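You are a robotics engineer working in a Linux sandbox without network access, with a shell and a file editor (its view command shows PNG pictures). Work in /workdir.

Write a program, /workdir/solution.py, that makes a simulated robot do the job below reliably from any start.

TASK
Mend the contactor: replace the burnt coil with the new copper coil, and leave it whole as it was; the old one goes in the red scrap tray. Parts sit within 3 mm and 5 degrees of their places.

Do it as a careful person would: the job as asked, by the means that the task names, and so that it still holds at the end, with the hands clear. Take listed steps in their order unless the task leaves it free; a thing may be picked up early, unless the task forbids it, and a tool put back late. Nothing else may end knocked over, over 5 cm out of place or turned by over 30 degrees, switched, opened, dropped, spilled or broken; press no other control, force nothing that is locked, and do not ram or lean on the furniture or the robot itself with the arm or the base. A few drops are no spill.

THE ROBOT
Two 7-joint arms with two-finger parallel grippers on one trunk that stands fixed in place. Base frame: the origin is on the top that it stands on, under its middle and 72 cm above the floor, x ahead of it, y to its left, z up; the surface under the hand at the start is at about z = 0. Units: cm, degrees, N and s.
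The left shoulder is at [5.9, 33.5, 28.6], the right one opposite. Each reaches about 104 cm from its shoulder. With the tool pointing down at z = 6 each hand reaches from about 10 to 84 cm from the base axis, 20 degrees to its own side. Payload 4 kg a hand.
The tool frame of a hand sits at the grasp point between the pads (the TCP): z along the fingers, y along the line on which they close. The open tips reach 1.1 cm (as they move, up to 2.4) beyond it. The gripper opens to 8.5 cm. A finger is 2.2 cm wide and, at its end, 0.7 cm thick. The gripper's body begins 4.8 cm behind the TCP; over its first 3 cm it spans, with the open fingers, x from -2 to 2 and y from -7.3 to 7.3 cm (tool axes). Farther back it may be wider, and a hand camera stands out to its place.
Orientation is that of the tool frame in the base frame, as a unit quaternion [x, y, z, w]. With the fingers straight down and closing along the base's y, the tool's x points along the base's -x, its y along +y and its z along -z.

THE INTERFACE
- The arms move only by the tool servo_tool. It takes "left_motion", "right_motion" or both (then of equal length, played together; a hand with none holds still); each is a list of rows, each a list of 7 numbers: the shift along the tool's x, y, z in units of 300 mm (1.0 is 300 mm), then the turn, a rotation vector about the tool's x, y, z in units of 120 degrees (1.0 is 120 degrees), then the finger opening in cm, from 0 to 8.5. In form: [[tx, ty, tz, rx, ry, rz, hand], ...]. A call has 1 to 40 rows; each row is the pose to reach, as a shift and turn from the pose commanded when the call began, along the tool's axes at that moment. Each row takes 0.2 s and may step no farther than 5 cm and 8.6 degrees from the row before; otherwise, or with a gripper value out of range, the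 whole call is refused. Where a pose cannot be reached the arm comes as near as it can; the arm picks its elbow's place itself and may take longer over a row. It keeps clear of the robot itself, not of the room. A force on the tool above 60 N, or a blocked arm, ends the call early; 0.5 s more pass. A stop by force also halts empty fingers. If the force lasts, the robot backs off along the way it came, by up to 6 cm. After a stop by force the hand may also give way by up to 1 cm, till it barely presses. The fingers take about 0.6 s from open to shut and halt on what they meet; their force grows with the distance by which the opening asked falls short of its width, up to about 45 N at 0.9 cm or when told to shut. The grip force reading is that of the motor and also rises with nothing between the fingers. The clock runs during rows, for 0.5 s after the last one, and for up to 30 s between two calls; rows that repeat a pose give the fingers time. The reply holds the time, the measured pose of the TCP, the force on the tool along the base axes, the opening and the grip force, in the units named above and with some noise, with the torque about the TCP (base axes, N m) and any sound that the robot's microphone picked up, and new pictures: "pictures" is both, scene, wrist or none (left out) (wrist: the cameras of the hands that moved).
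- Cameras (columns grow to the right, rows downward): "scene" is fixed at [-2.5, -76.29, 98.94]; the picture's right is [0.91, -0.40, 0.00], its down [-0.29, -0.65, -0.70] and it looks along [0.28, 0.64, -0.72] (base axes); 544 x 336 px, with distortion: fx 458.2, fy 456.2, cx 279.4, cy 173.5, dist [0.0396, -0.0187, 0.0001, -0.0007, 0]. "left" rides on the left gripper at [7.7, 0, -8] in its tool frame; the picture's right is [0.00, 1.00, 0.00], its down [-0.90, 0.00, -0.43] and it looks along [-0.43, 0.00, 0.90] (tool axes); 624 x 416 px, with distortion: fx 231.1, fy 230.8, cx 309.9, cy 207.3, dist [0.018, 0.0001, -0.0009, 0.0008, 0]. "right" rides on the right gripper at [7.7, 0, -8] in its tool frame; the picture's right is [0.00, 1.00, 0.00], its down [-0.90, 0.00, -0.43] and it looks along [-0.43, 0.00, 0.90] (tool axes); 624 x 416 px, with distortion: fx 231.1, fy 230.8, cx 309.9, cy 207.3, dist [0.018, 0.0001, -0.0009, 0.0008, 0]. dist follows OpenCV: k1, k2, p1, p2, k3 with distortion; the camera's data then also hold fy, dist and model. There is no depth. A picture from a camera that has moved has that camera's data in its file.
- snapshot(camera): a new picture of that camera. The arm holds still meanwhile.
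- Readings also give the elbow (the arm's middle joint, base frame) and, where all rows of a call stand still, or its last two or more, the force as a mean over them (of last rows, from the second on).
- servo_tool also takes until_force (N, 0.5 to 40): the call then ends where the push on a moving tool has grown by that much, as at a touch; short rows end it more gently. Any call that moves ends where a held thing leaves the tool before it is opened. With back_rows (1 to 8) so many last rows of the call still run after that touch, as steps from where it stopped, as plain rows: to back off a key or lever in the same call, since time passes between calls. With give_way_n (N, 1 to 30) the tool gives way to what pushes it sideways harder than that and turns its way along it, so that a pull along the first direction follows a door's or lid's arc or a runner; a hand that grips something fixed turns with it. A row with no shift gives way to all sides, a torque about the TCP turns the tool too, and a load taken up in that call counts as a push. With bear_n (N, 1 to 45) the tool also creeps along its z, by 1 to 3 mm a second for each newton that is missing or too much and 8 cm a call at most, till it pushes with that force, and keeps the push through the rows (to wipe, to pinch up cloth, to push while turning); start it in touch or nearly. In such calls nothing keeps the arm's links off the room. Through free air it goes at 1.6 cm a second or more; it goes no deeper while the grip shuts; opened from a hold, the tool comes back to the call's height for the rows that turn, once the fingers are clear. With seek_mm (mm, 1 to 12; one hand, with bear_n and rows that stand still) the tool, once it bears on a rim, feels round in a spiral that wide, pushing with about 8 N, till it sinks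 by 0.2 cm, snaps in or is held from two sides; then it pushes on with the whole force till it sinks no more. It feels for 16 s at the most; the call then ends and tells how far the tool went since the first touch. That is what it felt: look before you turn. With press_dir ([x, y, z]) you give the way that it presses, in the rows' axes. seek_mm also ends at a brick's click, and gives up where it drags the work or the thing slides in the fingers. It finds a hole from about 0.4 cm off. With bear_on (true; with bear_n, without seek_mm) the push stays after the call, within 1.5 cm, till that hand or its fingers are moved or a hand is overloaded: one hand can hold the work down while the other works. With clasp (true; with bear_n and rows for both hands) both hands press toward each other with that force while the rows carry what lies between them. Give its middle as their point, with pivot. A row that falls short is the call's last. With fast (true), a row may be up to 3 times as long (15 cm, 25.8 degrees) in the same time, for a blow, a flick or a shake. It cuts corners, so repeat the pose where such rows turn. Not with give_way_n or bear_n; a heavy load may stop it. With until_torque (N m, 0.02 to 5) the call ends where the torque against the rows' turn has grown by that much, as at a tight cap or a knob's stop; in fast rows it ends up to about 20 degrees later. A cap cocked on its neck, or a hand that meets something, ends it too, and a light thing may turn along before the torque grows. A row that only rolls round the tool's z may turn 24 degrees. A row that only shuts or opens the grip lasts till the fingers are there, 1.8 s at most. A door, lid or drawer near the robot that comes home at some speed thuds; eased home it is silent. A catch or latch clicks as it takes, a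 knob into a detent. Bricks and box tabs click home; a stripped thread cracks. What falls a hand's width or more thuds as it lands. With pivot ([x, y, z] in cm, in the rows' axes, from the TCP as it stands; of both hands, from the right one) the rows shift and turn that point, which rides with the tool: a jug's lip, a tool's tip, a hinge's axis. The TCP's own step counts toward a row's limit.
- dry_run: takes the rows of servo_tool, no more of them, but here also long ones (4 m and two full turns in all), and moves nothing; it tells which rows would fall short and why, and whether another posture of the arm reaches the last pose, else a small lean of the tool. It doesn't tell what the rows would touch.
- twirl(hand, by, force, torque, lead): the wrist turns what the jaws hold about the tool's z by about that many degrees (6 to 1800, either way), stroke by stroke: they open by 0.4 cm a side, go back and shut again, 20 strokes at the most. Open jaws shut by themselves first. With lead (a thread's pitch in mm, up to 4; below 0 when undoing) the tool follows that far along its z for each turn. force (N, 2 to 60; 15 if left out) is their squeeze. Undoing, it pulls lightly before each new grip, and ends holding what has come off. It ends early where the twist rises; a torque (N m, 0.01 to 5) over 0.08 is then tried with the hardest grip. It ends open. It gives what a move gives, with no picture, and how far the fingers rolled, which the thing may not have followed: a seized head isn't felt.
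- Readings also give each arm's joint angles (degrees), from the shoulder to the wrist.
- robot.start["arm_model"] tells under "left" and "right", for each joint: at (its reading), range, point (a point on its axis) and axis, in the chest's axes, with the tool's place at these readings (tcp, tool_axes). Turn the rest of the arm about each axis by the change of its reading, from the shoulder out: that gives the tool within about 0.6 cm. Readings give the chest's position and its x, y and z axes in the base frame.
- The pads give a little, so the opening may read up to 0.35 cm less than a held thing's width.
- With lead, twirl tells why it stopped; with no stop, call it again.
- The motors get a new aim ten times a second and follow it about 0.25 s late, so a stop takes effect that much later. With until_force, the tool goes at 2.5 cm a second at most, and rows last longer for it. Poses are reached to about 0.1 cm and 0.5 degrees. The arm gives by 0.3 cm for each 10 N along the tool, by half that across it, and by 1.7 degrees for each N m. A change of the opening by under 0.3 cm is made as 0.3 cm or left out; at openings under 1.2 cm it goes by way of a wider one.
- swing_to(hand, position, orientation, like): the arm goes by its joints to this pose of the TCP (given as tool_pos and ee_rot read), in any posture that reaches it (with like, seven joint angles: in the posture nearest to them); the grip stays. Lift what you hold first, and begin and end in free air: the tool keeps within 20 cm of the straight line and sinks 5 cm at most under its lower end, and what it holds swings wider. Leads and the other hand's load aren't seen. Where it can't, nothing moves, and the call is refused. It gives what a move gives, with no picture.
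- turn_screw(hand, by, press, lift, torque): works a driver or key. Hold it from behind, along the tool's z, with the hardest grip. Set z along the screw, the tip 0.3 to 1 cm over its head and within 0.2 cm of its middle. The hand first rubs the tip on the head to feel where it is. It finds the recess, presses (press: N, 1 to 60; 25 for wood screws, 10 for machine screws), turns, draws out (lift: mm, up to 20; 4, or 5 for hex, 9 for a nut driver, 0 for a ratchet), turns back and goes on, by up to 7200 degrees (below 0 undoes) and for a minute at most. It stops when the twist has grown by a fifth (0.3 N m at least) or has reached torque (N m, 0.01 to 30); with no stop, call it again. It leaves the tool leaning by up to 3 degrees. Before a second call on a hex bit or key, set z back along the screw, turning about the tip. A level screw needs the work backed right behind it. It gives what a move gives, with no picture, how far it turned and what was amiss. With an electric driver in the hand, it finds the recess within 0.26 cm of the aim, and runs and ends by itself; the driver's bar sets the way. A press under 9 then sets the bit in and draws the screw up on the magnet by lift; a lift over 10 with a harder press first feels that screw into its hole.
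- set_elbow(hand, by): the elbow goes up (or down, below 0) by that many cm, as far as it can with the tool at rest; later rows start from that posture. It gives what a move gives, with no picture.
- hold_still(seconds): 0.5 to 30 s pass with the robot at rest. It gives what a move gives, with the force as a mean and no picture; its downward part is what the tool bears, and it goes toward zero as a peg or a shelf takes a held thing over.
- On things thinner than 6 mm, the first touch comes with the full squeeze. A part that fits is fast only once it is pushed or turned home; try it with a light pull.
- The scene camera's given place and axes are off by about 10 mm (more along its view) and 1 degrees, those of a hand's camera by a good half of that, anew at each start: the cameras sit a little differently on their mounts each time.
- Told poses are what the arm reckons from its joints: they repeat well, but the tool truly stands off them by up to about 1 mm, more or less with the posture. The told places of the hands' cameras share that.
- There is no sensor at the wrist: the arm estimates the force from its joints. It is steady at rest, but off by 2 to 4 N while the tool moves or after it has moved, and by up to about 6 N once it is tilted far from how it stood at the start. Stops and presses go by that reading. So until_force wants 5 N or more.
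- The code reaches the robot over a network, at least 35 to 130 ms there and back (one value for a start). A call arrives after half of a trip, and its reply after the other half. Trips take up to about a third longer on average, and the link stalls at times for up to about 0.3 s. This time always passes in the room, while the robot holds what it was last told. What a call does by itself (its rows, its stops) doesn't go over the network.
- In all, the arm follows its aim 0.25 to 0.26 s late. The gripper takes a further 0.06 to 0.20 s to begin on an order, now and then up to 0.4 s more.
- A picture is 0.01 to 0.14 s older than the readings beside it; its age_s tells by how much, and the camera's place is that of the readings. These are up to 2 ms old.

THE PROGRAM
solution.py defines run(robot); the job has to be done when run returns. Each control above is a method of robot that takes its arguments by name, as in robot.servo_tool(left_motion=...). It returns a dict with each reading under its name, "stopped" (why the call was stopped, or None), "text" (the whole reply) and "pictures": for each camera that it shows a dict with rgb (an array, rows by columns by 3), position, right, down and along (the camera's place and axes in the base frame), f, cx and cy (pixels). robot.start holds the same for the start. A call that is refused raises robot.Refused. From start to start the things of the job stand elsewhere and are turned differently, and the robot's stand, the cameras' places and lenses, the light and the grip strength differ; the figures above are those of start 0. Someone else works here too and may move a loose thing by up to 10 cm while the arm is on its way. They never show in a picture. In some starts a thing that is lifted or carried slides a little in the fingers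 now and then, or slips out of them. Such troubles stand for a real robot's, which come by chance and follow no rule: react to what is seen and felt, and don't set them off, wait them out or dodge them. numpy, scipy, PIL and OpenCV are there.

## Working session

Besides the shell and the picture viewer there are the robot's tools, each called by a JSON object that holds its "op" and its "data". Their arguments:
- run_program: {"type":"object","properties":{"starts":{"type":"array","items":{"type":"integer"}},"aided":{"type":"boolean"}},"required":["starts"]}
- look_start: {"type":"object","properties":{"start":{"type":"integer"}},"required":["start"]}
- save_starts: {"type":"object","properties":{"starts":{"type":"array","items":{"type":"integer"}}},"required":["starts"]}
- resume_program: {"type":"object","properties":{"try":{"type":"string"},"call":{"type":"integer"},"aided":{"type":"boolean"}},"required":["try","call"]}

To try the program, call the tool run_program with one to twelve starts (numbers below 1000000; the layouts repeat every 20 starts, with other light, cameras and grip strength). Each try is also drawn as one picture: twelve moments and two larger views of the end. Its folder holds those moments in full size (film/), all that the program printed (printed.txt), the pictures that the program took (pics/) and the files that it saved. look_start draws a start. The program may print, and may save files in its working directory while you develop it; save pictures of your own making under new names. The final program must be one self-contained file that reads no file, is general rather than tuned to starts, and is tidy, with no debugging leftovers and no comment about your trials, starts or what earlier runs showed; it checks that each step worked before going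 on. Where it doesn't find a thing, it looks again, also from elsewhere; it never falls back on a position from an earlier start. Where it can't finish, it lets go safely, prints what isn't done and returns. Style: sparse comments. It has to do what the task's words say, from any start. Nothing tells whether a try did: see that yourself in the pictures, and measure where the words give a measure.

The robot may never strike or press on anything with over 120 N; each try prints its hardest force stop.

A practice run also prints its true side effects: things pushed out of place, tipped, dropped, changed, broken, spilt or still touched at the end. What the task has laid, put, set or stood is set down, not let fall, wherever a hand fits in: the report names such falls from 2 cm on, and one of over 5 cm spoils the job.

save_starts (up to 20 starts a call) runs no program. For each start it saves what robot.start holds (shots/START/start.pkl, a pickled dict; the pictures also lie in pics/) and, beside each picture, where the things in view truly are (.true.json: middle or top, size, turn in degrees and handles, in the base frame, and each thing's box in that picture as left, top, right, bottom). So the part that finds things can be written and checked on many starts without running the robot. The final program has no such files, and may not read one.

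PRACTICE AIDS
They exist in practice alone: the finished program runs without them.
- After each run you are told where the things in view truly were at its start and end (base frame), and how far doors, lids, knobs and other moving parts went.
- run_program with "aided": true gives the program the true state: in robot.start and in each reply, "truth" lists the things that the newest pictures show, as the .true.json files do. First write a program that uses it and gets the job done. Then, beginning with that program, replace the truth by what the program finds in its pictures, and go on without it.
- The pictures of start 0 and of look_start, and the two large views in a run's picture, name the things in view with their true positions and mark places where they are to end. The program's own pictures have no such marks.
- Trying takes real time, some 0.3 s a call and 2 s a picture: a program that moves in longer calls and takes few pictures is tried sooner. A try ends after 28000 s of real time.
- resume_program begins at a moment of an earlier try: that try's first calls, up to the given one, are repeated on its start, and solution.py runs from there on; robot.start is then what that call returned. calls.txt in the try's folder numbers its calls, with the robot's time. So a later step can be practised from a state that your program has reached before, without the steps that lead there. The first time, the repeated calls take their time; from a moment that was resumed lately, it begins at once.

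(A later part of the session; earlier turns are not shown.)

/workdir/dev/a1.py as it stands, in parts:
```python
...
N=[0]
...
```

{"op": "run_program", "data": {"starts": [2,13,6], "aided": true}}

```text
start 2: the program ran to its end; ended at 155 s after 128 calls; force stops 0; side effects: none; picture: runs/007_start2/film.png
truly, at the start (base frame, cm): new copper coil middle [22.5, 25.9, 2.5], turned 122.0 degrees; contactor head middle [25.3, 0.0, 8.0], turned -90.0 degrees; red scrap tray top [27.8, -25.0, 1.3], turned -90.0 degrees; contactor leaflet middle [51.4, 3.7, 13.3], turned -91.0 degrees; red scrap tray middle [27.8, -25.0, 2.0], turned -90.0 degrees; contactor base middle [25.3, 0.0, 3.3], turned -90.0 degrees; repair kit board middle [25.8, 0.0, 0.5], turned -90.0 degrees
truly, at the end (base frame, cm): new copper coil middle [22.9, 26.2, 2.5], turned 111.0 degrees; return spring middle [27.3, 10.5, 1.9], turned -90.0 degrees; contactor head middle [28.4, -13.0, 4.3], turned -90.0 degrees; burnt coil middle [27.9, -25.0, 2.9], turned -90.0 degrees; red scrap tray top [27.8, -25.0, 1.3], turned -90.0 degrees; contactor base middle [25.3, -0.1, 3.3], turned -90.0 degrees; repair kit board middle [25.8, 0.0, 0.5], turned -90.0 degrees; contactor leaflet middle [51.4, 3.7, 13.3], turned -91.0 degrees; red scrap tray middle [27.8, -25.0, 2.0], turned -90.0 degrees
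11] ['hardest press of base, trunk or arm so far: 69 N']
 t=139.1 right p [23.24 20.1   5.21] err [ 0.64 -5.8   0.41] rot [ 0.52  0.26 -3.65] F [-0.3, 0.0, 5.8] gap 6.16 gf 1.2 elb [33.51, -7.59, 47.82] ['hardest press of base, trunk or arm so far: 69 N']
      TRUTH new_pre new copper coil [22.8, 25.5, 3.0] 120.0 14 [0.9, 5.1]
MOVED LATE new copper coil
 t=140.6 right p [23.33 19.88 13.04] err [ 0.73 -6.02  0.04] rot [ 0.05  0.25 -3.76] F [0.0, 0.5, -3.6] gap 6.08 gf 0.0 elb [32.1, -9.41, 51.69] ['hardest press of base, trunk or arm so far: 69 N']
travel t=141.5 right p [23.49 19.48 11.96] err [ 0.69 -6.02 -0.04] rot [-0.06  0.22 -3.76] F [0.2, 1.0, -1.9] gap 6.08 gf 0.1 elb [32.39, -9.49, 51.41] ['hardest press of base, trunk or arm so far: 69 N']
      TRUTH new_over new copper coil [22.8, 25.6, 2.5] 118.0 0 [0.9, 4.1]
 t=143.5 right p [23.48 19.51  4.94] err [ 0.68 -5.99  0.14] rot [ 0.05  0.25 -3.76] F [0.2, -0.3, 2.8] gap 6.08 gf 0.1 elb [33.72, -7.81, 47.9] ['hardest press of base, trunk or arm so far: 69 N']
      TRUTH new_pre new copper coil [22.8, 25.7, 2.5] 117.0 0 [0.9, 4.1]
grip t=145.6 right p [23.46 19.5   4.79] err [ 0.66 -6.   -0.01] rot [-0.03  0.11 -4.12] F [-0.3, 0.1, -1.3] gap 0.0 gf 33.9 elb [33.59, -7.69, 47.8] ['hardest press of base, trunk or arm so far: 69 N']
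      TRUTH new_grip new copper coil [22.9, 26.2, 2.5] 111.0 0 [0.9, 4.1]
 t=147.7 right p [23.48 19.49  6.4 ] err [ 0.68 -6.01  0.  ] rot [ 0.08  0.14 -4.12] F [0.3, 1.7, -3.4] gap 0.0 gf 33.8 elb [33.4, -8.11, 48.71] ['hardest press of base, trunk or arm so far: 69 N']
 t=149.3 right p [23.56 19.5  11.05] err [ 0.76 -6.    0.05] rot [ 0.08  0.14 -4.12] F [-0.1, 1.8, -3.7] gap 0.0 gf 33.4 elb [32.59, -9.3, 50.99] ['hardest press of base, trunk or arm so far: 69 N']
      INHAND new copper coil [-2.34  6.3   8.56] tilt 0 yaw 111.0
travel t=151.2 right p [23.89  6.65 11.03] err [-0.16 -6.1   0.03] rot [ 0.07  0.36 -3.98] F [1.5, 2.1, -2.3] gap 0.0 gf 33.5 elb [33.6, -19.3, 57.2] ['hardest press of base, trunk or arm so far: 69 N']
travel t=152.5 right p [23.92  0.36 10.8 ] err [-1.38  0.36 -0.2 ] rot [0.11 0.46 3.55] F [1.2, 1.2, -1.0] gap 0.0 gf 33.9 elb [32.69, -23.9, 59.81] ['the right forearm leant on something, up to 18 N', 'hardest press of base, trunk or arm so far: 69 N', 'stopped in row 4 (right hand): the arm was blocked; the commanded pose is now the measured one']
LOST stopped in row 4 (right hand): the arm was blocked; the commanded pose is now the measured one

start 13: the program ran to its end; ended at 166 s after 140 calls; force stops 0; side effects: none; picture: runs/007_start13/film.png
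truly, at the start (base frame, cm): new copper coil middle [34.4, 24.9, 2.5], turned 136.0 degrees; contactor head middle [25.3, 0.0, 8.0], turned -90.0 degrees; red scrap tray top [27.8, -25.0, 1.3], turned -90.0 degrees; red scrap tray middle [27.8, -25.0, 2.0], turned -90.0 degrees; contactor leaflet middle [50.4, 6.4, 13.3], turned -89.0 degrees; contactor base middle [25.3, 0.0, 3.3], turned -90.0 degrees; repair kit board middle [25.8, 0.0, 0.5], turned -90.0 degrees
truly, at the end (base frame, cm): new copper coil middle [25.3, 0.0, 5.0], turned 90.0 degrees; return spring middle [27.4, 10.5, 1.9], turned -90.0 degrees; contactor head middle [28.4, -13.0, 4.3], turned -90.0 degrees; burnt coil middle [27.8, -24.9, 2.9], turned -90.0 degrees; red scrap tray top [27.8, -25.0, 1.3], turned -90.0 degrees; red scrap tray middle [27.8, -25.0, 2.0], turned -90.0 degrees; contactor base middle [25.3, 0.0, 3.3], turned -90.0 degrees; repair kit board middle [25.8, 0.0, 0.5], turned -90.0 degrees; contactor leaflet middle [50.4, 6.4, 13.3], turned -89.0 degrees
6 elb [37.8, 43.59, 54.1] 
travel t=144.8 left p [25.37 -0.01 11.01] err [ 0.07 -0.01  0.01] rot [-0.23 -0.34  0.23] F [0.5, -0.2, 1.4] gap 4.4 gf 36.2 elb [41.11, 25.72, 50.7] 
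      TRUTH new_there new copper coil [25.3, 0.0, 8.7] 90.0 0 [7.1, 10.3]
      INHAND new copper coil [0.08 0.02 2.31] tilt 0 yaw 90.0
 t=145.8 left p [25.4  -0.03  9.87] err [ 0.03 -0.02 -0.04] rot [-0.11 -0.34  0.34] F [1.5, -0.4, 2.1] gap 4.4 gf 35.5 elb [41.6, 25.31, 49.69] 
      TRUTH new_low new copper coil [25.3, 0.0, 7.6] 90.0 0 [6.0, 9.2]
      INHAND new copper coil [0.11 0.04 2.27] tilt 0 yaw 90.0
 t=149.1 left p [25.38 -0.04  7.26] err [ 0.01 -0.03  0.45] rot [-0.23 -0.34  0.34] F [1.2, 0.4, 2.7] gap 4.4 gf 36.3 elb [42.1, 24.48, 48.51] ["stopped in row 14 (left hand): the force on the tool changed by as much as was asked; the commanded pose now lies on the row's line, as far along as the tool got"]
      TRUTH new_down new copper coil [25.3, 0.0, 5.0] 90.0 0 [3.4, 6.6]
      INHAND new copper coil [0.09 0.05 2.26] tilt 0 yaw 90.0
 t=150.5 left p [25.38 -0.04  7.26] err [0. 0. 0.] rot [0. 0. 0.] F [1.6, 0.2, 2.5] gap 5.95 gf 0.2 elb [42.1, 24.48, 48.51] 
 t=151.9 left p [25.39 -0.02 13.31] err [0.01 0.02 0.05] rot [0. 0. 0.] F [1.0, -0.9, 1.6] gap 5.95 gf 0.1 elb [40.51, 26.49, 51.69] 
 t=153.3 left p [25.39 -0.01 19.98] err [ 0.01  0.02 -0.02] rot [0. 0. 0.] F [0.6, 0.1, 0.4] gap 5.95 gf 0.0 elb [38.6, 28.31, 54.8] 
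travel t=155.6 left p [26.23 22.53 21.04] err [0.04 0.04 0.04] rot [-0.22 -0.08 -0.19] F [0.6, -0.4, 1.9] gap 8.51 gf 0.1 elb [32.9, 53.29, 53.82] 
travel t=158.0 left p [26.97 45.01 22.02] err [-0.03  0.01  0.02] rot [ 0.15 -0.21  0.04] F [0.4, 0.6, 2.5] gap 8.51 gf 0.0 elb [9.91, 70.7, 46.9] 
travel t=159.9 left p [21.05 56.96 21.97] err [ 0.05 -0.04 -0.03] rot [-0.19  0.17 -0.08] F [1.9, 0.6, 2.1] gap 8.51 gf 0.1 elb [-7.7, 68.3, 47.1] 
travel t=162.2 right p [ 23.06 -34.46  18.79] err [-0.04  0.04  0.11] rot [0.28 0.16 0.09] F [-2.4, -4.7, -2.3] gap 4.64 gf 0.0 elb [9.09, -60.9, 60.0] 
travel t=164.1 right p [ 24.68 -19.68  16.59] err [-0.57 -7.68  1.25] rot [ 0.13  0.1  -5.73] F [0.0, -1.9, -1.6] gap 4.64 gf 0.1 elb [20.59, -44.6, 66.3] ['the right upper arm leant on something, up to 35 N', 'stopped in row 7 (right hand): the arm was blocked (upper arm on something outside); the commanded pose is now the measured one']
LOST stopped in row 7 (right hand): the arm was blocked (upper arm on something outside); the commanded pose is now the measured one

start 6: the program ran to its end; ended at 81 s after 55 calls; force stops 1, the hardest at 68 N; side effects: ct head is still touched; picture: runs/007_start6/film.png
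truly, at the start (base frame, cm): new copper coil middle [30.5, 21.2, 2.5], turned -52.0 degrees; contactor head middle [25.3, -5.0, 8.0], turned -90.0 degrees; red scrap tray top [27.8, -30.0, 1.3], turned -90.0 degrees; contactor leaflet middle [51.6, 2.6, 13.3], turned -91.0 degrees; contactor base middle [25.3, -5.0, 3.3], turned -90.0 degrees; repair kit board middle [25.8, -5.0, 0.5], turned -90.0 degrees; red scrap tray middle [27.8, -30.0, 2.0], turned -90.0 degrees; spares board middle [32.2, -30.0, 70.5], turned -90.0 degrees; links middle [33.0, -22.2, 71.7], turned 0.0 degrees; fuses middle [33.0, -30.0, 71.7], turned 0.0 degrees; motor kit board middle [51.2, -5.0, 70.7], turned -90.0 degrees
truly, at the end (base frame, cm): new copper coil middle [30.5, 21.2, 2.5], turned -52.0 degrees; contactor head middle [25.3, -5.0, 8.0], turned -90.0 degrees; red scrap tray top [27.8, -30.0, 1.3], turned -90.0 degrees; contactor base middle [25.3, -5.0, 3.3], turned -90.0 degrees; repair kit board middle [25.8, -5.0, 0.5], turned -90.0 degrees; contactor leaflet middle [51.6, 2.6, 13.3], turned -91.0 degrees; red scrap tray middle [27.8, -30.0, 2.0], turned -90.0 degrees
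6  0.03 -0.02] rot [-0.28 -0.2  -0.06] F [-1.2, 0.1, 0.2] gap 8.52 gf 0.1 elb [29.31, -12.12, 56.69] ['hardest press of base, trunk or arm so far: 62 N']
travel t=62.6 right p [ 29.92 -29.95  21.92] err [-0.08  0.05 -0.08] rot [-0.34  0.    0.11] F [-0.8, -0.6, 0.4] gap 8.52 gf 0.0 elb [21.0, 0.19, 49.71] ['hardest press of base, trunk or arm so far: 62 N']
travel t=64.4 right p [ 28.54 -17.54  20.93] err [-0.09 -0.05 -0.05] rot [-0.23  0.    0.  ] F [-0.6, 0.0, 0.2] gap 8.52 gf 0.0 elb [7.5, 5.2, 46.1] ['hardest press of base, trunk or arm so far: 62 N']
travel t=66.2 right p [27.26 -5.04 19.93] err [-0.04 -0.04 -0.07] rot [-0.23  0.    0.11] F [-1.2, -0.8, 0.0] gap 8.52 gf 0.1 elb [-1.19, 5.89, 42.89] ['hardest press of base, trunk or arm so far: 62 N']
travel t=67.8 right p [26.26 -5.13 17.86] err [ 0.96 -0.13  1.86] rot [-0.15 -0.31 25.4 ] F [-1.1, 0.6, -0.6] gap 8.52 gf 0.1 elb [1.4, 8.38, 34.69] ['hardest press of base, trunk or arm so far: 62 N']
travel t=70.1 right p [26.29 -5.12 17.92] err [ 0.99 -0.12  1.92] rot [-0.12 -0.11 25.23] F [-0.6, -1.2, -0.1] gap 8.52 gf 0.0 elb [0.2, 7.8, 36.91] ['hardest press of base, trunk or arm so far: 62 N']
travel t=72.2 right p [26.28 -5.12 17.9 ] err [ 0.98 -0.12  1.9 ] rot [ 0.24 -0.28 25.3 ] F [-0.5, -0.4, 0.0] gap 8.52 gf 0.2 elb [0.5, 8.01, 36.4] ['hardest press of base, trunk or arm so far: 62 N']
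travel t=73.5 right p [25.91 -5.34 17.9 ] err [ 2.61 -0.34  1.9 ] rot [-10.02  13.51  60.27] F [0.4, 0.2, -0.3] gap 8.52 gf 0.0 elb [0.8, 8.39, 34.08] ['hardest press of base, trunk or arm so far: 62 N']
travel t=74.9 right p [26.82 -3.67 17.17] err [1.52 1.33 1.37] rot [-10.    13.62  60.38] F [-0.6, -0.3, -0.9] gap 7.52 gf 0.0 elb [1.11, 8.2, 35.51] ['hardest press of base, trunk or arm so far: 62 N']
 t=77.4 right p [25.34 -4.55 11.95] err [0.04 0.45 2.65] rot [-7.   14.12 61.3 ] F [-17.1, 12.5, 25.2] gap 8.08 gf 19.3 elb [-1.5, 6.32, 41.6] ['hardest press of base, trunk or arm so far: 62 N']
grip t=79.6 right p [25.67 -4.21 13.6 ] err [0.37 0.79 4.3 ] rot [-5.32 14.13 62.46] F [-0.2, -0.9, 8.1] gap 3.8 gf 2.1 elb [-0.8, 5.89, 43.2] ['hardest press of base, trunk or arm so far: 62 N', 'stopped in row 4 (right hand): the force on the tool passed its limit at 68 N (the readings are from after the stop); the commanded pose is now the measured one']
LOST stopped in row 4 (right hand): the force on the tool passed its limit at 68 N (the readings are from after the stop); the commanded pose is now the measured one
```

```bash
cd /workdir; cat > dev/lg.py <<'EOF'
import sys,re
for l in open(sys.argv[1]):
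    if 'TRUTH' in l or 'INHAND' in l: continue
    l=re.sub(r" gap .*? elb"," elb",l); l=re.sub(r"\s+"," ",l); l=re.sub(r"(\d\.\d)\d",r"\1",l)
    l=l.replace('hardest press of base, trunk or arm so far','HP')
    m=re.search(r"err \[(.*?)\] rot \[(.*?)\]",l)
    if m and max(abs(float(x)) for x in m[1].split())<0.3 and max(abs(float(x)) for x in m[2].split())<1: l=l.replace(m[0],'')
    l=re.sub(r"F \[.*?\]","",l)
    print(l[:190])
EOF
python3 dev/lg.py runs/007_start6/printed.txt | head -34; echo; python3 dev/lg.py runs/007_start2/printed.txt | head -36
```

```text
elbow t=1.3 left p [37.0 5.6 23.8] err [-0.1 -0.3 0.5] rot [-0.3 -1.0 -0.3]  elb [20.5, 29.4, 67.8] ['the left upper arm leant on something, up to 53 N', 'HP: 40 N', 'stopped (left hand): th
travel t=3.5 left p [32.0 25.2 23.0] err [-0.0 -0.2 0.4] rot [-0.6 -0.8 -0.6 ]  elb [6.1, 33.7, 70.7] ['the left upper arm leant on something, up to 5 N', 'HP: 40 N'] 
travel t=6.5 left p [27.2 44.7 22.2 ]   elb [1.0, 39.0, 69.9] ['HP: 40 N'] 
travel t=8.2 left p [21.3 56.8 22.0] err [ 0.3 -0.1 0.0] rot [-0.2 -0.7 -0.5]  elb [-6.5, 48.6, 65.6] ['HP: 40 N'] 
before [47.9, -29.3, 81.6, 122.7, 31.6, 65.1, 153.8] 
swing t=17.5 left p [20.9 56.9 21.9]   elb [-9.8, 62.9, 53.6] ['HP: 40 N'] 
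after [-115.5, 54.3, -110.7, 119.4, 49.3, 88.0, 125.2] 
elbow t=18.7 right p [ 38.7 -24.8 32.1]   elb [20.0, -1.5, 52.7] ['HP: 40 N'] 
travel t=20.5 right p [ 32.8 -34.9 27.0]   elb [20.2, -6.0, 57.6] ['HP: 40 N'] 
travel t=22.3 right p [ 26.9 -44.9 22.0]   elb [25.3, -14.6, 61.2] ['HP: 40 N'] 
elbow t=23.8 right p [ 26.9 -44.9 21.9]   elb [34.6, -14.4, 53.1] ['HP: 40 N'] 
travel t=25.6 right p [ 21.0 -56.9 21.9]   elb [35.4, -29.6, 58.5] ['HP: 40 N'] 
elbow t=26.5 right p [ 21.0 -56.9 21.9]   elb [35.5, -29.7, 58.4] ['HP: 40 N'] 
before [-175.5, -44.1, -71.3, 119.5, -41.8, 80.8, -106.4] 
swing t=28.8 right p [ 20.9 -55.0 22.0] err [-0.0 1.9 0.0] rot [ 3.2 0.6 12.2]  elb [34.0, -28.7, 59.7] ['the right upper arm leant on something, up to 63 N', 'HP: 62 N', 'stopped (right han
after [-173.3, -41.5, -73.1, 119.5, -38.1, 80.8, -98.0] 
travel t=30.5 left p [25.4 43.4 22.0]   elb [1.0, 62.4, 58.2] ['HP: 62 N'] 
travel t=32.3 left p [30.0 30. 21.9]   elb [15.2, 55.9, 62.7] ['HP: 62 N'] 
elbow t=33.9 left p [29.9 29.9 21.9]   elb [24.5, 61.0, 53.9] ['HP: 62 N'] 
travel t=36.0 left p [28.5 12.4 20.9]   elb [32.3, 42.7, 59.9] ['HP: 62 N'] 
elbow t=37.3 left p [28.5 12.5 20.9]   elb [39.2, 42.2, 52.8] ['HP: 62 N'] 
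travel t=39.3 left p [27.2 -4.9 19.9]   elb [39.7, 23.9, 52.1] ['HP: 62 N'] 
travel t=41.7 left p [25.3 -5.0 16.0]   elb [36.8, 23.1, 55.4] ['HP: 62 N'] 
travel t=43.9 left p [25.3 -4.9 16.0]   elb [40.0, 22.6, 51.0] ['HP: 62 N'] 
travel t=46.1 left p [25.2 -5.0 15.9]   elb [42.1, 21.5, 46.7] ['HP: 62 N'] 
travel t=48.5 left p [23.3 -4.9 16.0]   elb [33.7, 16.3, 55.5] ['HP: 62 N'] 
 t=49.8 left p [23.3 -4.9 19.9]   elb [32.6, 18.0, 57.5] ['HP: 62 N'] 
travel t=51.8 left p [24.5 11.7 20.6]   elb [34.9, 36.0, 58.9] ['HP: 62 N'] 
elbow t=53.0 left p [24.5 11.6 20.6]   elb [40.2, 32.8, 53.2] ['HP: 62 N'] 
travel t=55.0 left p [25.8 28.3 21.3]   elb [35.3, 56.1, 47.8] ['HP: 62 N'] 
travel t=57.1 left p [27.0 44.9 21.9]   elb [10.0, 70.7, 47.0] ['HP: 62 N'] 
travel t=59.0 left p [20.9 56.9 22.0]   elb [-7.9, 68.1, 47.2] ['HP: 62 N'] 
travel t=60.8 right p [ 25.4 -42.4 22. ]   elb [29.3, -12.1, 56.6] ['HP: 62 N'] 
travel t=62.6 right p [ 29.9 -29.9 21.9]   elb [21.0, 0.1, 49.7] ['HP: 62 N'] 

travel t=2.0 left p [34.7 30.9 24.0]   elb [16.7, 5.5, 58.6] 
elbow t=3.3 left p [34.8 30.9 24.0]   elb [21.5, 2.4, 53.1] 
travel t=5.3 left p [26.9 44.9 21.9]   elb [27.1, 14.4, 59.7] 
elbow t=6.7 left p [27.0 44.9 21.9]   elb [35.1, 14.6, 52.8] 
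travel t=8.6 left p [21.0 57.0 22. ]   elb [35.4, 29.5, 58.4] 
elbow t=9.4 left p [21.0 57.0 21.9]   elb [35.4, 29.5, 58.4] 
before [-175.2, -44.1, -71.3, 119.5, -41.8, 80.7, -106.2] 
swing t=13.4 left p [20.8 53.4 22.3] err [-0.2 -3.5 0.3] rot [ -5.9 0.0 -23.6]  elb [34.0, 28.4, 59.6] ['the left upper arm leant on something, up to 69 N', 'HP: 69 N', 'stopped (left hand):
after [-172.7, -41.4, -72.6, 119.6, -36.5, 83.3, -87.1] 
travel t=15.2 right p [ 30.3 -30.7 23.7]   elb [3.3, -32.8, 70.6] ['HP: 69 N'] 
travel t=17.9 right p [ 27.0 -44.9 21.9]   elb [1.3, -38.5, 70.0] ['HP: 69 N'] 
travel t=19.7 right p [ 20.9 -57.0 22.0]   elb [-6.4, -48.3, 65.8] ['HP: 69 N'] 
before [47.9, -28.7, 82.0, 122.5, 31.6, 65.5, 153.8] 
swing t=29.0 right p [ 21.0 -57.0 21.9]   elb [-9.8, -63.1, 53.3] ['HP: 69 N'] 
after [-115.4, 54.6, -110.9, 119.5, 49.5, 88.2, 124.7] 
travel t=30.8 left p [25.4 41.6 22.1]   elb [30.7, 12.0, 55.4] ['HP: 69 N'] 
travel t=32.6 left p [29.9 30.0 21.9]   elb [23.5, -0.3, 47.4] ['HP: 69 N'] 
travel t=34.7 left p [28.6 15.0 20.9]   elb [5.4, -5.2, 45.8] ['HP: 69 N'] 
travel t=36.7 left p [27.2 0. 20.0]   elb [-0.0, -7.8, 37.1] ['HP: 69 N'] 
travel t=37.8 left p [27.1 -0. 19.6] err [ 1.8 -0. 3.6] rot [ -0. -0. -45.7]  elb [0.1, -7.9, 36.6] ['HP: 69 N'] 
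travel t=38.7 left p [27.1 -0. 19.7 ] err [ 1.8 -0. 3.7 ] rot [-0.1 -0. 1.7]  elb [0.1, -7.9, 36.6] ['HP: 69 N'] 
travel t=39.5 left p [27.1 0.0 19.6] err [1.8 0.0 3.6] rot [ 0. -0. 49.2]  elb [0.1, -7.9, 36.6] ['HP: 69 N'] 
travel t=40.4 left p [27.1 0.0 19.6] err [3.8 0.0 3.6] rot [-0.7 19.9 4.2 ]  elb [0.1, -7.9, 36.6] ['HP: 69 N'] 
 t=41.7 left p [28.4 0.1 23.4] err [5.1 0.1 3.4] rot [-0.8 20.1 4.0]  elb [-0.1, -6.1, 42.9] ['HP: 69 N'] 
travel t=44.1 left p [28.8 22.7 23.7] err [3.7 0.2 2.7] rot [-0.7 20.2 4.4]  elb [12.8, -0.1, 53.6] ['HP: 69 N'] 
travel t=46.5 left p [29.2 45.3 24.0] err [2.2 0.3 2.0] rot [-0.7 19.7 4.4]  elb [31.4, 15.9, 57.5] ['HP: 69 N'] 
travel t=48.3 left p [22.7 56.8 26.0] err [ 1.7 -0.1 4.0] rot [-0.6 20.0 4.2]  elb [36.4, 26.4, 56.9] ['HP: 69 N'] 
travel t=50.1 right p [ 25.4 -43.4 21.9]   elb [0.9, -62.6, 58.1] ['HP: 69 N'] 
travel t=51.9 right p [ 30.0 -29.9 22.0]   elb [15.1, -55.9, 62.6] ['HP: 69 N'] 
elbow t=53.5 right p [ 30.0 -29.9 22.0]   elb [24.7, -60.9, 53.7] ['HP: 69 N'] 
travel t=55.6 right p [ 28.6 -15.0 20.9]   elb [31.6, -45.4, 59.6] ['HP: 69 N'] 
elbow t=57.0 right p [ 28.6 -14.9 20.9]   elb [38.5, -44.9, 52.6] ['HP: 69 N'] 
travel t=59.0 right p [27.2 0.0 19.9]   elb [40.2, -28.6, 52.8] ['HP: 69 N'] 
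travel t=61.5 right p [25.3 -0.0 15.9]   elb [36.7, -27.5, 56.9] ['HP: 69 N'] 
travel t=63.8 right p [25.3 -0.0 15.9]   elb [40.5, -27.1, 51.9] ['HP: 69 N'] 
travel t=66.0 right p [25.2 -0.0 16.0]   elb [43.1, -26.0, 47.0] ['HP: 69 N'] 
```

```bash
cd /workdir; mkdir -p src; cat > src/00_head.py <<'EOF'
"""Replace a contactor's burnt coil. Lengths in cm, angles in degrees, forces in N."""
import itertools

import cv2
import numpy as np
from scipy.optimize import least_squares
from scipy.spatial.transform import Rotation

UP = np.array([0.0, 0.0, 1.0])
DOWN = np.diag([-1.0, 1.0, -1.0])


class Trouble(Exception):
    """A step that cannot be finished."""


class Dropped(Exception):
    """The held part has left the fingers."""


def turn(axis, degrees):
    return Rotation.from_euler(axis, degrees, degrees=True).as_matrix()


def from_vector(radians):
    return Rotation.from_rotvec(radians).as_matrix()


def to_vector(matrix):
    return Rotation.from_matrix(matrix).as_rotvec()


def angle_of(matrix):
    return np.degrees(np.linalg.norm(to_vector(matrix)))


def unit(v):
    return v / np.maximum(np.linalg.norm(v, axis=-1, keepdims=True), 1e-9)


class Pose:
    def __init__(self, p=(0, 0, 0), R=None):
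        self.p = np.array(p, float)
        self.R = np.eye(3) if R is None else np.array(R, float)

    def __matmul__(self, other):
        return Pose(self.p + self.R @ other.p, self.R @ other.R)

    def __add__(self, shift):
        return Pose(self.p + shift, self.R)

    def __call__(self, points):
        return np.asarray(points) @ self.R.T + self.p

    def inverse(self):
        return Pose(-self.R.T @ self.p, self.R.T)

    def at_height(self, z):
        return Pose([self.p[0], self.p[1], z], self.R)


def pointing_down(p, yaw=0.0, pitch=0.0):
    return Pose(p, turn('z', yaw) @ DOWN @ turn('y', pitch))
EOF
cat > src/30_kin.py <<'EOF'


# ---------------------------------------------------------------- arm postures

ELBOW_HEIGHT = 50.0
SHELF_UNDERSIDE = 67.5
USUAL_POSTURE = np.array([-10.0, 55.0, -80.0, 110.0, 55.0, 75.0, 60.0])


class Kinematics:
    """The joint model of one arm, used to keep its elbow out and below the wall shelf."""

    def __init__(self, start, side):
        model = start['arm_model'][side]
        chest = Pose(start['chest position'], np.array(start['chest axes']).T)
        self.outward = 1 if side == 'left' else -1
        self.at = np.array(model['at'])
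        self.points = chest(model['point'])
        self.axes = unit(np.array(model['axis']) @ chest.R.T)
        self.tool = chest @ Pose(model['tcp'], np.array(model['tool_axes']).T)
        self.limits = np.array(model['range']).T + [[3], [-3]]
        self.shoulder = self.points[1]
        self.upper, self.fore, self.hand = np.linalg.norm(
            np.diff([*self.points[1::2], self.tool.p], axis=0), axis=1)

    def forward(self, joints):
        """Tool positions, tool axes, elbows and wrists for rows of joint angles."""
        turns = np.radians(np.atleast_2d(joints) - self.at)
        R, t, places = np.tile(np.eye(3), (len(turns), 1, 1)), np.zeros((len(turns), 3)), []
        for point, axis, angle in zip(self.points, self.axes, turns.T):
            places.append(R @ point + t)
            R = R @ from_vector(angle[:, None] * axis)
            t = places[-1] - R @ point
        return R @ self.tool.p + t, R @ self.tool.R, places[3], places[5]

    def pose(self, joints):
        p, R, _, _ = self.forward(joints)
        return Pose(p[0], R[0])

    def elbow_for(self, pose, swivel=None):
        reach = pose.p - self.hand * pose.R[:, 2] - self.shoulder
        length = min(np.linalg.norm(reach), self.upper + self.fore - 0.1)
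        along = unit(reach)
        run = (self.upper ** 2 - self.fore ** 2 + length ** 2) / (2 * length)
        centre, radius = self.shoulder + run * along, np.sqrt(max(self.upper ** 2 - run ** 2, 1))
        up = unit(UP - along[2] * along)
        if swivel is None:
            swivel = np.arccos(np.clip((ELBOW_HEIGHT - centre[2]) / (radius * up[2]), -0.3, 0.9))
        side = self.outward * np.cross(up, along)
        return centre + radius * (np.cos(swivel) * up + np.sin(swivel) * side)

    def solve(self, pose, seed=USUAL_POSTURE, swivel=None):
        """Joint angles for a tool pose, or None where it is out of reach."""
        elbow = self.elbow_for(pose, swivel)

        def errors(joints):
            p, R, elbows, _ = self.forward(joints)
            return np.hstack([p - pose.p, 30 * to_vector(R @ pose.R.T), 0.05 * (elbows - elbow)])

        def slopes(joints):
            rows = errors(joints + np.vstack([np.zeros(7), 1e-3 * np.eye(7)]))
            return (rows[1:] - rows[0]).T / 1e-3

        low, high = self.limits.copy()
        low[6], high[6] = -540, 540
        joints = least_squares(lambda q: errors(q)[0], np.clip(seed, low + 1, high - 1), slopes,
                               bounds=(low, high), max_nfev=40, ftol=1e-4).x
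        joints[6] = (joints[6] + 180) % 360 - 180
        left = errors(joints)[0]
        if np.linalg.norm(left[:6]) > 0.15 or abs(joints[6]) > self.limits[1, 6]:
            return None
        return joints

    def posture(self, pose):
        joints = self.solve(pose)
        if joints is None:
            return None
        elbow = self.forward(joints)[2][0]
        return joints if 38 < elbow[2] < ELBOW_HEIGHT + 5 else None

    def way_out(self, joints, goal):
        """Postures that lead from any posture to the usual one at goal, never nearer to the shelf."""
        edges = np.arange(25.0, 45.0, 2.5)[:, None]

        def room(places):
            return np.hypot(np.maximum(edges - places[:, 0], 0),
                            np.maximum(SHELF_UNDERSIDE - places[:, 2], 0))

        (tcp0,), (R0,), elbow0, wrist0 = self.forward(joints)

        def cost(a, b):
            share = np.linspace(0, 1, 25)[:, None]
            tcp, R, elbow, wrist = self.forward(a + share * (b - a))
            stray = np.linalg.norm(tcp - tcp[0] - share * (tcp[-1] - tcp[0]), axis=1)
            faults = [np.minimum(room(elbow0) + 30 * share.T, 11) - room(elbow),
                      np.minimum(room(wrist0), 9) - room(wrist),
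                      min(tcp[0, 2], tcp[-1, 2]) - 3 - tcp[:, 2],
                      tcp[:, 0] - max(tcp0[0], 36) - 0.5,
                      min(self.outward * tcp0[1], 20) - self.outward * tcp[:, 1],
                      min(self.outward * elbow0[0, 1], 10) - self.outward * elbow[:, 1],
                      45 - elbow[:, 2], stray - 12, 20 * (R[:, 2, 2] + 0.85)]
            return sum(np.maximum(f, 0).max() ** 2 for f in faults) + 0.002 * np.abs(b - a).max()

        def stations(share):
            pose = Pose(tcp0 + share * (goal.p - tcp0), R0)
            found = [self.solve(pose, joints, swivel) for swivel in np.radians(np.arange(-75, 76, 15))]
            return [q for q in found if q is not None]

        best = [(0.0, [np.array(joints)])]
        for layer in (stations(0), stations(0.3), stations(0.6), stations(1), [self.posture(goal)]):
            longer = [min(((total + cost(way[-1], q) + 0.05, way + [q]) for total, way in best),
                          key=lambda item: item[0]) for q in layer]
            best += longer
        return best[-1][1][1:]
EOF
cat > dev/t_kin.py <<'EOF'
import pickle,json,time
exec(open('src/00_head.py').read()+open('src/30_kin.py').read())
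np.set_printoptions(suppress=True,precision=1,linewidth=170)
for i in range(20):
    s=pickle.load(open(f'shots/{i}/start.pkl','rb'))
    th=json.load(open(f'shots/{i}/pics/000_left.true.json'))['things']+json.load(open(f'shots/{i}/pics/000_scene.true.json'))['things']
    bx=[x for x in th if x['name']=='repair kit board'][0]['centre'][0]
    for side in('left','right'):
        K=Kinematics(s,side); q=np.array(s[side+'_joint angles']); t=time.time()
        way=K.way_out(q,pointing_down([28,33.5*K.outward,22]))
        P=np.vstack([np.linspace(a,b,40) for a,b in zip([q]+way,way)])
        tcp,R,e,w=K.forward(P)
        d=np.hypot(np.maximum(bx-e[:,0],0),np.maximum(67.5-e[:,2],0))
        dw=np.hypot(np.maximum(bx-w[:,0],0),np.maximum(67.5-w[:,2],0))
        print(i,side[0],bx,len(way),'elb d0 %.1f min %.1f wrist %.1f %.1f'%(d[0],d.min(),dw[0],dw.min()),'tcp',tcp.min(0),tcp.max(0),'ey',(K.outward*e[:,1]).min().round(),'ez',e[:,2].min().round(),'tilt',np.degrees(np.arccos(-R[:,2,2].clip(-1,1))).max().round(),'deg',sum(np.abs(b-a).max() for a,b in zip([q]+way,way)).round(),'%.1fs'%(time.time()-t))
EOF
python3 dev/t_kin.py
```

```text
0 l 35.8 2 elb d0 17.5 min 17.5 wrist 7.8 6.7 tcp [16.7 17.5 21.5] [42.6 34.9 29.9] ey 18.0 ez 50.0 tilt 25.0 deg 532.0 0.7s
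0 r 35.8 1 elb d0 11.7 min 11.7 wrist 5.9 5.9 tcp [ 28.  -33.5  22. ] [ 43.2 -15.9  30.6] ey 46.0 ez 50.0 tilt 2.0 deg 40.0 0.6s
1 l 35.8 2 elb d0 11.0 min 11.0 wrist 11.1 7.5 tcp [16.8 21.8 21.5] [49.7 34.9 29.1] ey 18.0 ez 50.0 tilt 25.0 deg 534.0 0.7s
1 r 35.8 1 elb d0 7.8 min 7.4 wrist 13.2 13.2 tcp [ 28.  -33.5  19.8] [ 51.9 -16.2  23.4] ey 36.0 ez 50.0 tilt 17.0 deg 83.0 0.7s
2 l 25.8 2 elb d0 16.4 min 12.1 wrist 10.4 9.3 tcp [16.8 16.9 21.6] [42.7 34.9 27.2] ey 1.0 ez 50.0 tilt 25.0 deg 275.0 0.6s
2 r 25.8 2 elb d0 14.3 min 11.9 wrist 11.0 10.0 tcp [ 16.7 -34.9  21.6] [ 33.8 -16.3  26.6] ey 18.0 ez 50.0 tilt 25.0 deg 530.0 0.7s
3 l 30.8 5 elb d0 6.8 min 6.8 wrist 9.2 9.1 tcp [16.7 30.  21.5] [54.6 34.9 27.4] ey 9.0 ez 50.0 tilt 25.0 deg 477.0 0.6s
3 r 30.8 2 elb d0 8.0 min 8.0 wrist 13.2 9.1 tcp [ 16.7 -34.9  21.5] [ 43.8 -13.7  27.6] ey 18.0 ez 50.0 tilt 25.0 deg 525.0 0.7s
4 l 30.8 2 elb d0 8.6 min 8.6 wrist 10.1 9.3 tcp [24.3 28.1 22. ] [46.4 33.7 27.3] ey 41.0 ez 50.0 tilt 4.0 deg 130.0 0.6s
4 r 30.8 2 elb d0 7.6 min 7.6 wrist 13.3 9.0 tcp [ 16.8 -34.9  21.5] [ 44.  -13.1  27.7] ey 18.0 ez 50.0 tilt 25.0 deg 524.0 0.7s
5 l 35.8 2 elb d0 29.8 min 20.7 wrist 11.2 11.2 tcp [18.2 33.5 22. ] [28.  61.5 34.8] ey 19.0 ez 50.0 tilt 25.0 deg 253.0 0.6s
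5 r 35.8 2 elb d0 13.4 min 13.4 wrist 9.1 8.2 tcp [ 18.7 -34.   20.9] [ 44.6 -11.1  28.5] ey 25.0 ez 50.0 tilt 23.0 deg 558.0 0.7s
6 l 25.8 2 elb d0 7.1 min 7.1 wrist 13.3 9.1 tcp [16.7  6.  21.5] [37.8 34.9 27.7] ey 18.0 ez 50.0 tilt 25.0 deg 519.0 0.6s
6 r 25.8 2 elb d0 14.1 min 12.0 wrist 4.4 4.4 tcp [ 16.8 -34.9  21.5] [ 38.7 -24.9  32.2] ey 4.0 ez 50.0 tilt 25.0 deg 279.0 0.6s
7 l 30.8 3 elb d0 17.5 min 15.8 wrist 5.6 5.6 tcp [16.6 30.  21.6] [40.  37.2 34. ] ey 17.0 ez 50.0 tilt 25.0 deg 533.0 0.6s
7 r 30.8 2 elb d0 7.0 min 7.0 wrist 13.2 6.6 tcp [ 16.7 -34.9  21.6] [46.3 -1.8 30.7] ey 18.0 ez 50.0 tilt 25.0 deg 524.0 0.6s
8 l 30.8 1 elb d0 7.0 min 7.0 wrist 13.2 13.2 tcp [28.  18.1 21.8] [51.2 33.5 23.3] ey 42.0 ez 50.0 tilt 10.0 deg 60.0 0.7s
8 r 30.8 2 elb d0 11.5 min 11.5 wrist 10.2 8.0 tcp [ 16.8 -34.9  21.5] [ 42.9 -16.5  28.7] ey 18.0 ez 50.0 tilt 25.0 deg 532.0 0.7s
9 l 30.8 2 elb d0 7.4 min 7.4 wrist 7.6 7.6 tcp [16.7 30.  21.5] [50.8 38.3 30.6] ey 18.0 ez 50.0 tilt 25.0 deg 374.0 0.7s
9 r 30.8 2 elb d0 6.7 min 6.7 wrist 13.2 7.9 tcp [ 16.7 -34.9  21.5] [45.2 -8.5 28.9] ey 18.0 ez 50.0 tilt 25.0 deg 523.0 0.6s
10 l 35.8 2 elb d0 9.0 min 9.0 wrist 7.1 6.7 tcp [16.7 30.  21.5] [51.6 49.7 32.2] ey 18.0 ez 50.0 tilt 25.0 deg 358.0 0.7s
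10 r 35.8 3 elb d0 17.1 min 17.1 wrist 13.3 13.2 tcp [ 16.7 -34.9  21.6] [37.5  3.2 26.2] ey 18.0 ez 50.0 tilt 25.0 deg 636.0 0.6s
11 l 35.8 5 elb d0 7.8 min 7.6 wrist 13.2 13.2 tcp [16.7 30.  20.7] [52.6 46.7 26.2] ey 13.0 ez 50.0 tilt 25.0 deg 484.0 0.6s
11 r 35.8 3 elb d0 16.7 min 16.7 wrist 13.2 13.2 tcp [ 16.7 -34.9  21.6] [37.6  1.8 26.2] ey 18.0 ez 50.0 tilt 25.0 deg 642.0 0.6s
12 l 25.8 3 elb d0 20.9 min 11.9 wrist 7.3 7.3 tcp [16.6 28.3 21.6] [28.  34.9 32.7] ey 17.0 ez 50.0 tilt 25.0 deg 517.0 0.5s
12 r 25.8 3 elb d0 7.1 min 7.1 wrist 13.2 11.2 tcp [ 16.7 -34.9  21.5] [37.6  0.7 26.2] ey 18.0 ez 50.0 tilt 25.0 deg 645.0 0.6s
13 l 25.8 1 elb d0 8.5 min 8.5 wrist 5.6 5.6 tcp [28.  25.1 22. ] [56.7 33.5 31. ] ey 45.0 ez 50.0 tilt 8.0 deg 61.0 0.6s
13 r 25.8 1 elb d0 8.1 min 8.1 wrist 13.2 13.2 tcp [ 28.  -33.5  22. ] [ 48.7 -24.   23.3] ey 49.0 ez 50.0 tilt 6.0 deg 47.0 0.6s
14 l 35.8 5 elb d0 8.3 min 8.3 wrist 13.2 13.2 tcp [16.7 30.  20.8] [55.5 40.6 26.3] ey 10.0 ez 50.0 tilt 25.0 deg 480.0 0.6s
14 r 35.8 2 elb d0 11.1 min 11.1 wrist 13.2 7.0 tcp [ 16.7 -34.9  21.5] [45.9 -3.9 30.1] ey 18.0 ez 50.0 tilt 25.0 deg 523.0 0.6s
15 l 35.8 2 elb d0 11.0 min 11.0 wrist 13.2 9.7 tcp [16.7 30.  21.5] [48.2 49.1 29.2] ey 18.0 ez 50.0 tilt 25.0 deg 349.0 0.6s
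15 r 35.8 3 elb d0 19.8 min 19.7 wrist 6.1 6.1 tcp [ 16.7 -34.9  21.6] [37.2 -5.3 30.5] ey 18.0 ez 50.0 tilt 25.0 deg 573.0 0.6s
16 l 30.8 3 elb d0 9.3 min 9.3 wrist 13.3 12.6 tcp [18.6 30.8 20.9] [48.2 34.  24. ] ey 15.0 ez 50.0 tilt 23.0 deg 423.0 0.6s
16 r 30.8 2 elb d0 6.8 min 6.8 wrist 13.2 8.1 tcp [ 16.7 -34.9  21.5] [45.  -9.3 28.8] ey 18.0 ez 50.0 tilt 25.0 deg 524.0 0.6s
17 l 30.8 2 elb d0 13.2 min 13.2 wrist 10.4 8.8 tcp [16.7 19.5 21.5] [41.7 34.9 27.8] ey 18.0 ez 50.0 tilt 25.0 deg 534.0 0.7s
17 r 30.8 3 elb d0 16.0 min 15.7 wrist 8.5 8.5 tcp [ 16.7 -34.9  21.6] [36.4 -9.6 28.1] ey 18.0 ez 50.0 tilt 25.0 deg 569.0 0.6s
18 l 30.8 4 elb d0 6.6 min 6.6 wrist 7.9 7.9 tcp [18.6 19.4 21. ] [41.6 34.4 35. ] ey 24.0 ez 50.0 tilt 22.0 deg 555.0 0.6s
18 r 30.8 2 elb d0 14.0 min 14.0 wrist 9.5 8.5 tcp [ 16.7 -34.9  21.5] [ 41.2 -20.5  28.1] ey 18.0 ez 50.0 tilt 25.0 deg 534.0 0.7s
19 l 25.8 2 elb d0 16.4 min 11.9 wrist 10.3 9.7 tcp [16.8 17.8 21.5] [33.1 34.9 26.9] ey 18.0 ez 50.0 tilt 25.0 deg 535.0 0.6s
19 r 25.8 2 elb d0 9.0 min 9.0 wrist 13.2 9.8 tcp [ 16.7 -34.9  21.5] [36.6 -9.7 27. ] ey 18.0 ez 50.0 tilt 25.0 deg 522.0 0.7s
```

```bash
cd /workdir; cat > /tmp/t.py <<'EOF'
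import pickle,json,time
exec(open('src/00_head.py').read()+open('src/30_kin.py').read())
np.set_printoptions(suppress=True,precision=1,linewidth=170)
s=pickle.load(open(f'shots/0/start.pkl','rb'))
K=Kinematics(s,'left'); q=np.array(s['left_joint angles'])
print(q,K.way_out(q,pointing_down([28,33.5,22])))
for sw in range(-75,76,15):
    r=K.solve(pointing_down([28,33.5,22]),q,np.radians(sw)); print(sw,r,r is not None and K.forward(r)[2])
EOF
python3 /tmp/t.py
```

```text
[ -7.4  17.8 -40.3  93.5  11.9  73.1 144.9] [array([ -90.1,  -20.1,  -66.2,  128. ,  -20.9,   62.1, -144.7]), array([ -57.5,   60.6, -125. ,  128.2,   45.7,   95.1,   97.7])]
-75 [-115.5  -49.7  -56.   128.2  -39.3   86.3 -105.2] [[19.3  3.4 55.4]]
-60 [-107.9  -40.1  -60.9  128.1  -35.3   77.  -117. ] [[13.6  6.5 60.4]]
-45 [ -99.8  -30.2  -64.6  128.   -29.2   68.7 -129.9] [[ 8.8 11.5 64.6]]
-30 [ -90.   -20.1  -66.1  128.   -20.9   62.1 -144.6] [[ 5.1 18.  67.9]]
-15 [ -72.4  -10.4  -59.6  128.1  -10.6   57.7 -161. ] [[ 2.7 25.5 69.9]]
0 None False
15 [ 63.5 -13.3  54.9 130.7  12.9  57.7 163.7] [[ 2.6 41.6 69.6]]
30 [ 82.8 -23.2  63.7 130.9  23.6  62.  147.3] [[ 4.9 49.1 67.5]]
45 [ 94.1 -33.3  63.8 130.8  31.9  68.7 132.7] [[ 8.5 55.5 64.1]]
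60 [103.  -43.1  61.  130.8  37.8  76.9 119.8] [[13.2 60.4 59.7]]
75 [111.3 -52.4  56.6 130.7  41.5  86.2 108.1] [[18.7 63.5 54.6]]
```

```bash
cd /workdir; python3 - <<'EOF'
s=open('src/30_kin.py').read()
s=s.replace("""            found = [self.solve(pose, joints, swivel) for swivel in np.radians(np.arange(-75, 76, 15))]
""","""            found = [self.solve(pose, seed, swivel) for swivel in np.radians(np.arange(-75, 76, 15))
                     for seed in ([joints, USUAL_POSTURE] if swivel > 0 else [joints])]
""")
open('src/30_kin.py','w').write(s)
EOF
python3 dev/t_kin.py
```

```text
0 l 35.8 2 elb d0 17.5 min 17.5 wrist 7.8 6.7 tcp [16.7 17.5 21.5] [42.6 34.9 29.9] ey 18.0 ez 50.0 tilt 25.0 deg 532.0 1.0s
0 r 35.8 1 elb d0 11.7 min 11.7 wrist 5.9 5.9 tcp [ 28.  -33.5  22. ] [ 43.2 -15.9  30.6] ey 46.0 ez 50.0 tilt 2.0 deg 40.0 0.9s
1 l 35.8 2 elb d0 11.0 min 11.0 wrist 11.1 7.5 tcp [16.8 21.8 21.5] [49.7 34.9 29.1] ey 18.0 ez 50.0 tilt 25.0 deg 534.0 0.9s
1 r 35.8 1 elb d0 7.8 min 7.4 wrist 13.2 13.2 tcp [ 28.  -33.5  19.8] [ 51.9 -16.2  23.4] ey 36.0 ez 50.0 tilt 17.0 deg 83.0 1.0s
2 l 25.8 2 elb d0 16.4 min 12.1 wrist 10.4 9.3 tcp [16.8 16.9 21.6] [42.7 34.9 27.2] ey 1.0 ez 50.0 tilt 25.0 deg 275.0 0.8s
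2 r 25.8 2 elb d0 14.3 min 12.4 wrist 11.0 11.0 tcp [ 25.7 -33.5  21.4] [ 33.8 -16.3  25.6] ey 34.0 ez 50.0 tilt 6.0 deg 139.0 0.9s
3 l 30.8 5 elb d0 6.8 min 6.8 wrist 9.2 9.1 tcp [16.7 30.  21.5] [54.6 34.9 27.4] ey 9.0 ez 50.0 tilt 25.0 deg 477.0 0.9s
3 r 30.8 2 elb d0 8.0 min 8.0 wrist 13.2 9.1 tcp [ 16.7 -34.9  21.5] [ 43.8 -13.7  27.6] ey 18.0 ez 50.0 tilt 25.0 deg 525.0 1.0s
4 l 30.8 2 elb d0 8.6 min 8.6 wrist 10.1 9.3 tcp [24.3 28.1 22. ] [46.4 33.7 27.3] ey 41.0 ez 50.0 tilt 4.0 deg 130.0 0.9s
4 r 30.8 2 elb d0 7.6 min 7.6 wrist 13.3 9.0 tcp [ 16.8 -34.9  21.5] [ 44.  -13.1  27.7] ey 18.0 ez 50.0 tilt 25.0 deg 524.0 1.0s
5 l 35.8 2 elb d0 29.8 min 20.7 wrist 11.2 11.2 tcp [18.2 33.5 22. ] [28.  61.5 34.8] ey 19.0 ez 50.0 tilt 25.0 deg 253.0 0.9s
5 r 35.8 2 elb d0 13.4 min 13.4 wrist 9.1 8.2 tcp [ 18.7 -34.   20.9] [ 44.6 -11.1  28.5] ey 25.0 ez 50.0 tilt 23.0 deg 558.0 1.0s
6 l 25.8 2 elb d0 7.1 min 7.1 wrist 13.3 9.1 tcp [16.7  6.  21.5] [37.8 34.9 27.7] ey 18.0 ez 50.0 tilt 25.0 deg 519.0 0.9s
6 r 25.8 2 elb d0 14.1 min 12.0 wrist 4.4 4.4 tcp [ 16.8 -34.9  21.5] [ 38.7 -24.9  32.2] ey 4.0 ez 50.0 tilt 25.0 deg 279.0 0.8s
7 l 30.8 3 elb d0 17.5 min 17.5 wrist 5.6 5.6 tcp [25.7 32.9 19.7] [40.  37.1 30.9] ey 34.0 ez 50.0 tilt 22.0 deg 250.0 0.9s
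7 r 30.8 2 elb d0 7.0 min 7.0 wrist 13.2 6.6 tcp [ 16.7 -34.9  21.6] [46.3 -1.8 30.7] ey 18.0 ez 50.0 tilt 25.0 deg 524.0 0.9s
8 l 30.8 1 elb d0 7.0 min 7.0 wrist 13.2 13.2 tcp [28.  18.1 21.8] [51.2 33.5 23.3] ey 42.0 ez 50.0 tilt 10.0 deg 60.0 0.9s
8 r 30.8 2 elb d0 11.5 min 11.5 wrist 10.2 8.0 tcp [ 16.8 -34.9  21.5] [ 42.9 -16.5  28.7] ey 18.0 ez 50.0 tilt 25.0 deg 532.0 1.0s
9 l 30.8 2 elb d0 7.4 min 7.4 wrist 7.6 7.6 tcp [16.7 30.  21.5] [50.8 38.3 30.6] ey 18.0 ez 50.0 tilt 25.0 deg 374.0 0.9s
9 r 30.8 2 elb d0 6.7 min 6.7 wrist 13.2 7.9 tcp [ 16.7 -34.9  21.5] [45.2 -8.5 28.9] ey 18.0 ez 50.0 tilt 25.0 deg 523.0 1.0s
10 l 35.8 2 elb d0 9.0 min 9.0 wrist 7.1 6.7 tcp [16.7 30.  21.5] [51.6 49.7 32.2] ey 18.0 ez 50.0 tilt 25.0 deg 358.0 0.9s
10 r 35.8 3 elb d0 17.1 min 17.1 wrist 13.3 13.2 tcp [ 16.7 -34.9  21.6] [37.5  3.2 26.2] ey 18.0 ez 50.0 tilt 25.0 deg 636.0 0.9s
11 l 35.8 5 elb d0 7.8 min 7.6 wrist 13.2 13.2 tcp [16.7 30.  20.7] [52.6 46.7 26.2] ey 13.0 ez 50.0 tilt 25.0 deg 484.0 0.9s
11 r 35.8 3 elb d0 16.7 min 16.7 wrist 13.2 13.2 tcp [ 16.7 -34.9  21.6] [37.6  1.8 26.2] ey 18.0 ez 50.0 tilt 25.0 deg 642.0 0.9s
12 l 25.8 3 elb d0 20.9 min 14.2 wrist 7.3 7.3 tcp [24.8 28.3 19.7] [28.  34.3 29.3] ey 34.0 ez 50.0 tilt 19.0 deg 225.0 0.8s
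12 r 25.8 3 elb d0 7.1 min 7.1 wrist 13.2 11.2 tcp [ 16.7 -34.9  21.5] [37.6  0.7 26.2] ey 18.0 ez 50.0 tilt 25.0 deg 645.0 0.9s
13 l 25.8 1 elb d0 8.5 min 8.5 wrist 5.6 5.6 tcp [28.  25.1 22. ] [56.7 33.5 31. ] ey 45.0 ez 50.0 tilt 8.0 deg 61.0 0.9s
13 r 25.8 1 elb d0 8.1 min 8.1 wrist 13.2 13.2 tcp [ 28.  -33.5  22. ] [ 48.7 -24.   23.3] ey 49.0 ez 50.0 tilt 6.0 deg 47.0 0.9s
14 l 35.8 5 elb d0 8.3 min 8.3 wrist 13.2 13.2 tcp [16.7 30.  20.8] [55.5 40.6 26.3] ey 10.0 ez 50.0 tilt 25.0 deg 480.0 0.9s
14 r 35.8 2 elb d0 11.1 min 11.1 wrist 13.2 7.0 tcp [ 16.7 -34.9  21.5] [45.9 -3.9 30.1] ey 18.0 ez 50.0 tilt 25.0 deg 523.0 0.9s
15 l 35.8 2 elb d0 11.0 min 11.0 wrist 13.2 9.7 tcp [16.7 30.  21.5] [48.2 49.1 29.2] ey 18.0 ez 50.0 tilt 25.0 deg 349.0 0.9s
15 r 35.8 3 elb d0 19.8 min 19.8 wrist 6.1 6.1 tcp [ 25.7 -33.5  19.7] [37.2 -5.3 30.5] ey 27.0 ez 50.0 tilt 11.0 deg 190.0 0.9s
16 l 30.8 3 elb d0 9.3 min 9.3 wrist 13.3 12.6 tcp [18.6 30.8 20.9] [48.2 34.  24. ] ey 15.0 ez 50.0 tilt 23.0 deg 423.0 0.9s
16 r 30.8 2 elb d0 6.8 min 6.8 wrist 13.2 8.1 tcp [ 16.7 -34.9  21.5] [45.  -9.3 28.8] ey 18.0 ez 50.0 tilt 25.0 deg 524.0 0.9s
17 l 30.8 2 elb d0 13.2 min 13.2 wrist 10.4 8.8 tcp [16.7 19.5 21.5] [41.7 34.9 27.8] ey 18.0 ez 50.0 tilt 25.0 deg 534.0 1.0s
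17 r 30.8 3 elb d0 16.0 min 16.0 wrist 8.5 8.5 tcp [ 26.6 -33.5  19.7] [36.4 -9.6 28.1] ey 30.0 ez 50.0 tilt 13.0 deg 150.0 0.9s
18 l 30.8 4 elb d0 6.6 min 6.6 wrist 7.9 7.9 tcp [18.6 19.4 21. ] [41.6 34.4 35. ] ey 24.0 ez 50.0 tilt 22.0 deg 555.0 0.9s
18 r 30.8 2 elb d0 14.0 min 14.0 wrist 9.5 8.5 tcp [ 16.7 -34.9  21.5] [ 41.2 -20.5  28.1] ey 18.0 ez 50.0 tilt 25.0 deg 534.0 1.0s
19 l 25.8 2 elb d0 16.4 min 12.0 wrist 10.3 10.3 tcp [25.  17.8 22. ] [33.1 33.5 26.2] ey 33.0 ez 50.0 tilt 6.0 deg 132.0 0.9s
19 r 25.8 2 elb d0 9.0 min 9.0 wrist 13.2 9.8 tcp [ 16.7 -34.9  21.5] [36.6 -9.7 27. ] ey 18.0 ez 50.0 tilt 25.0 deg 522.0 1.0s
```

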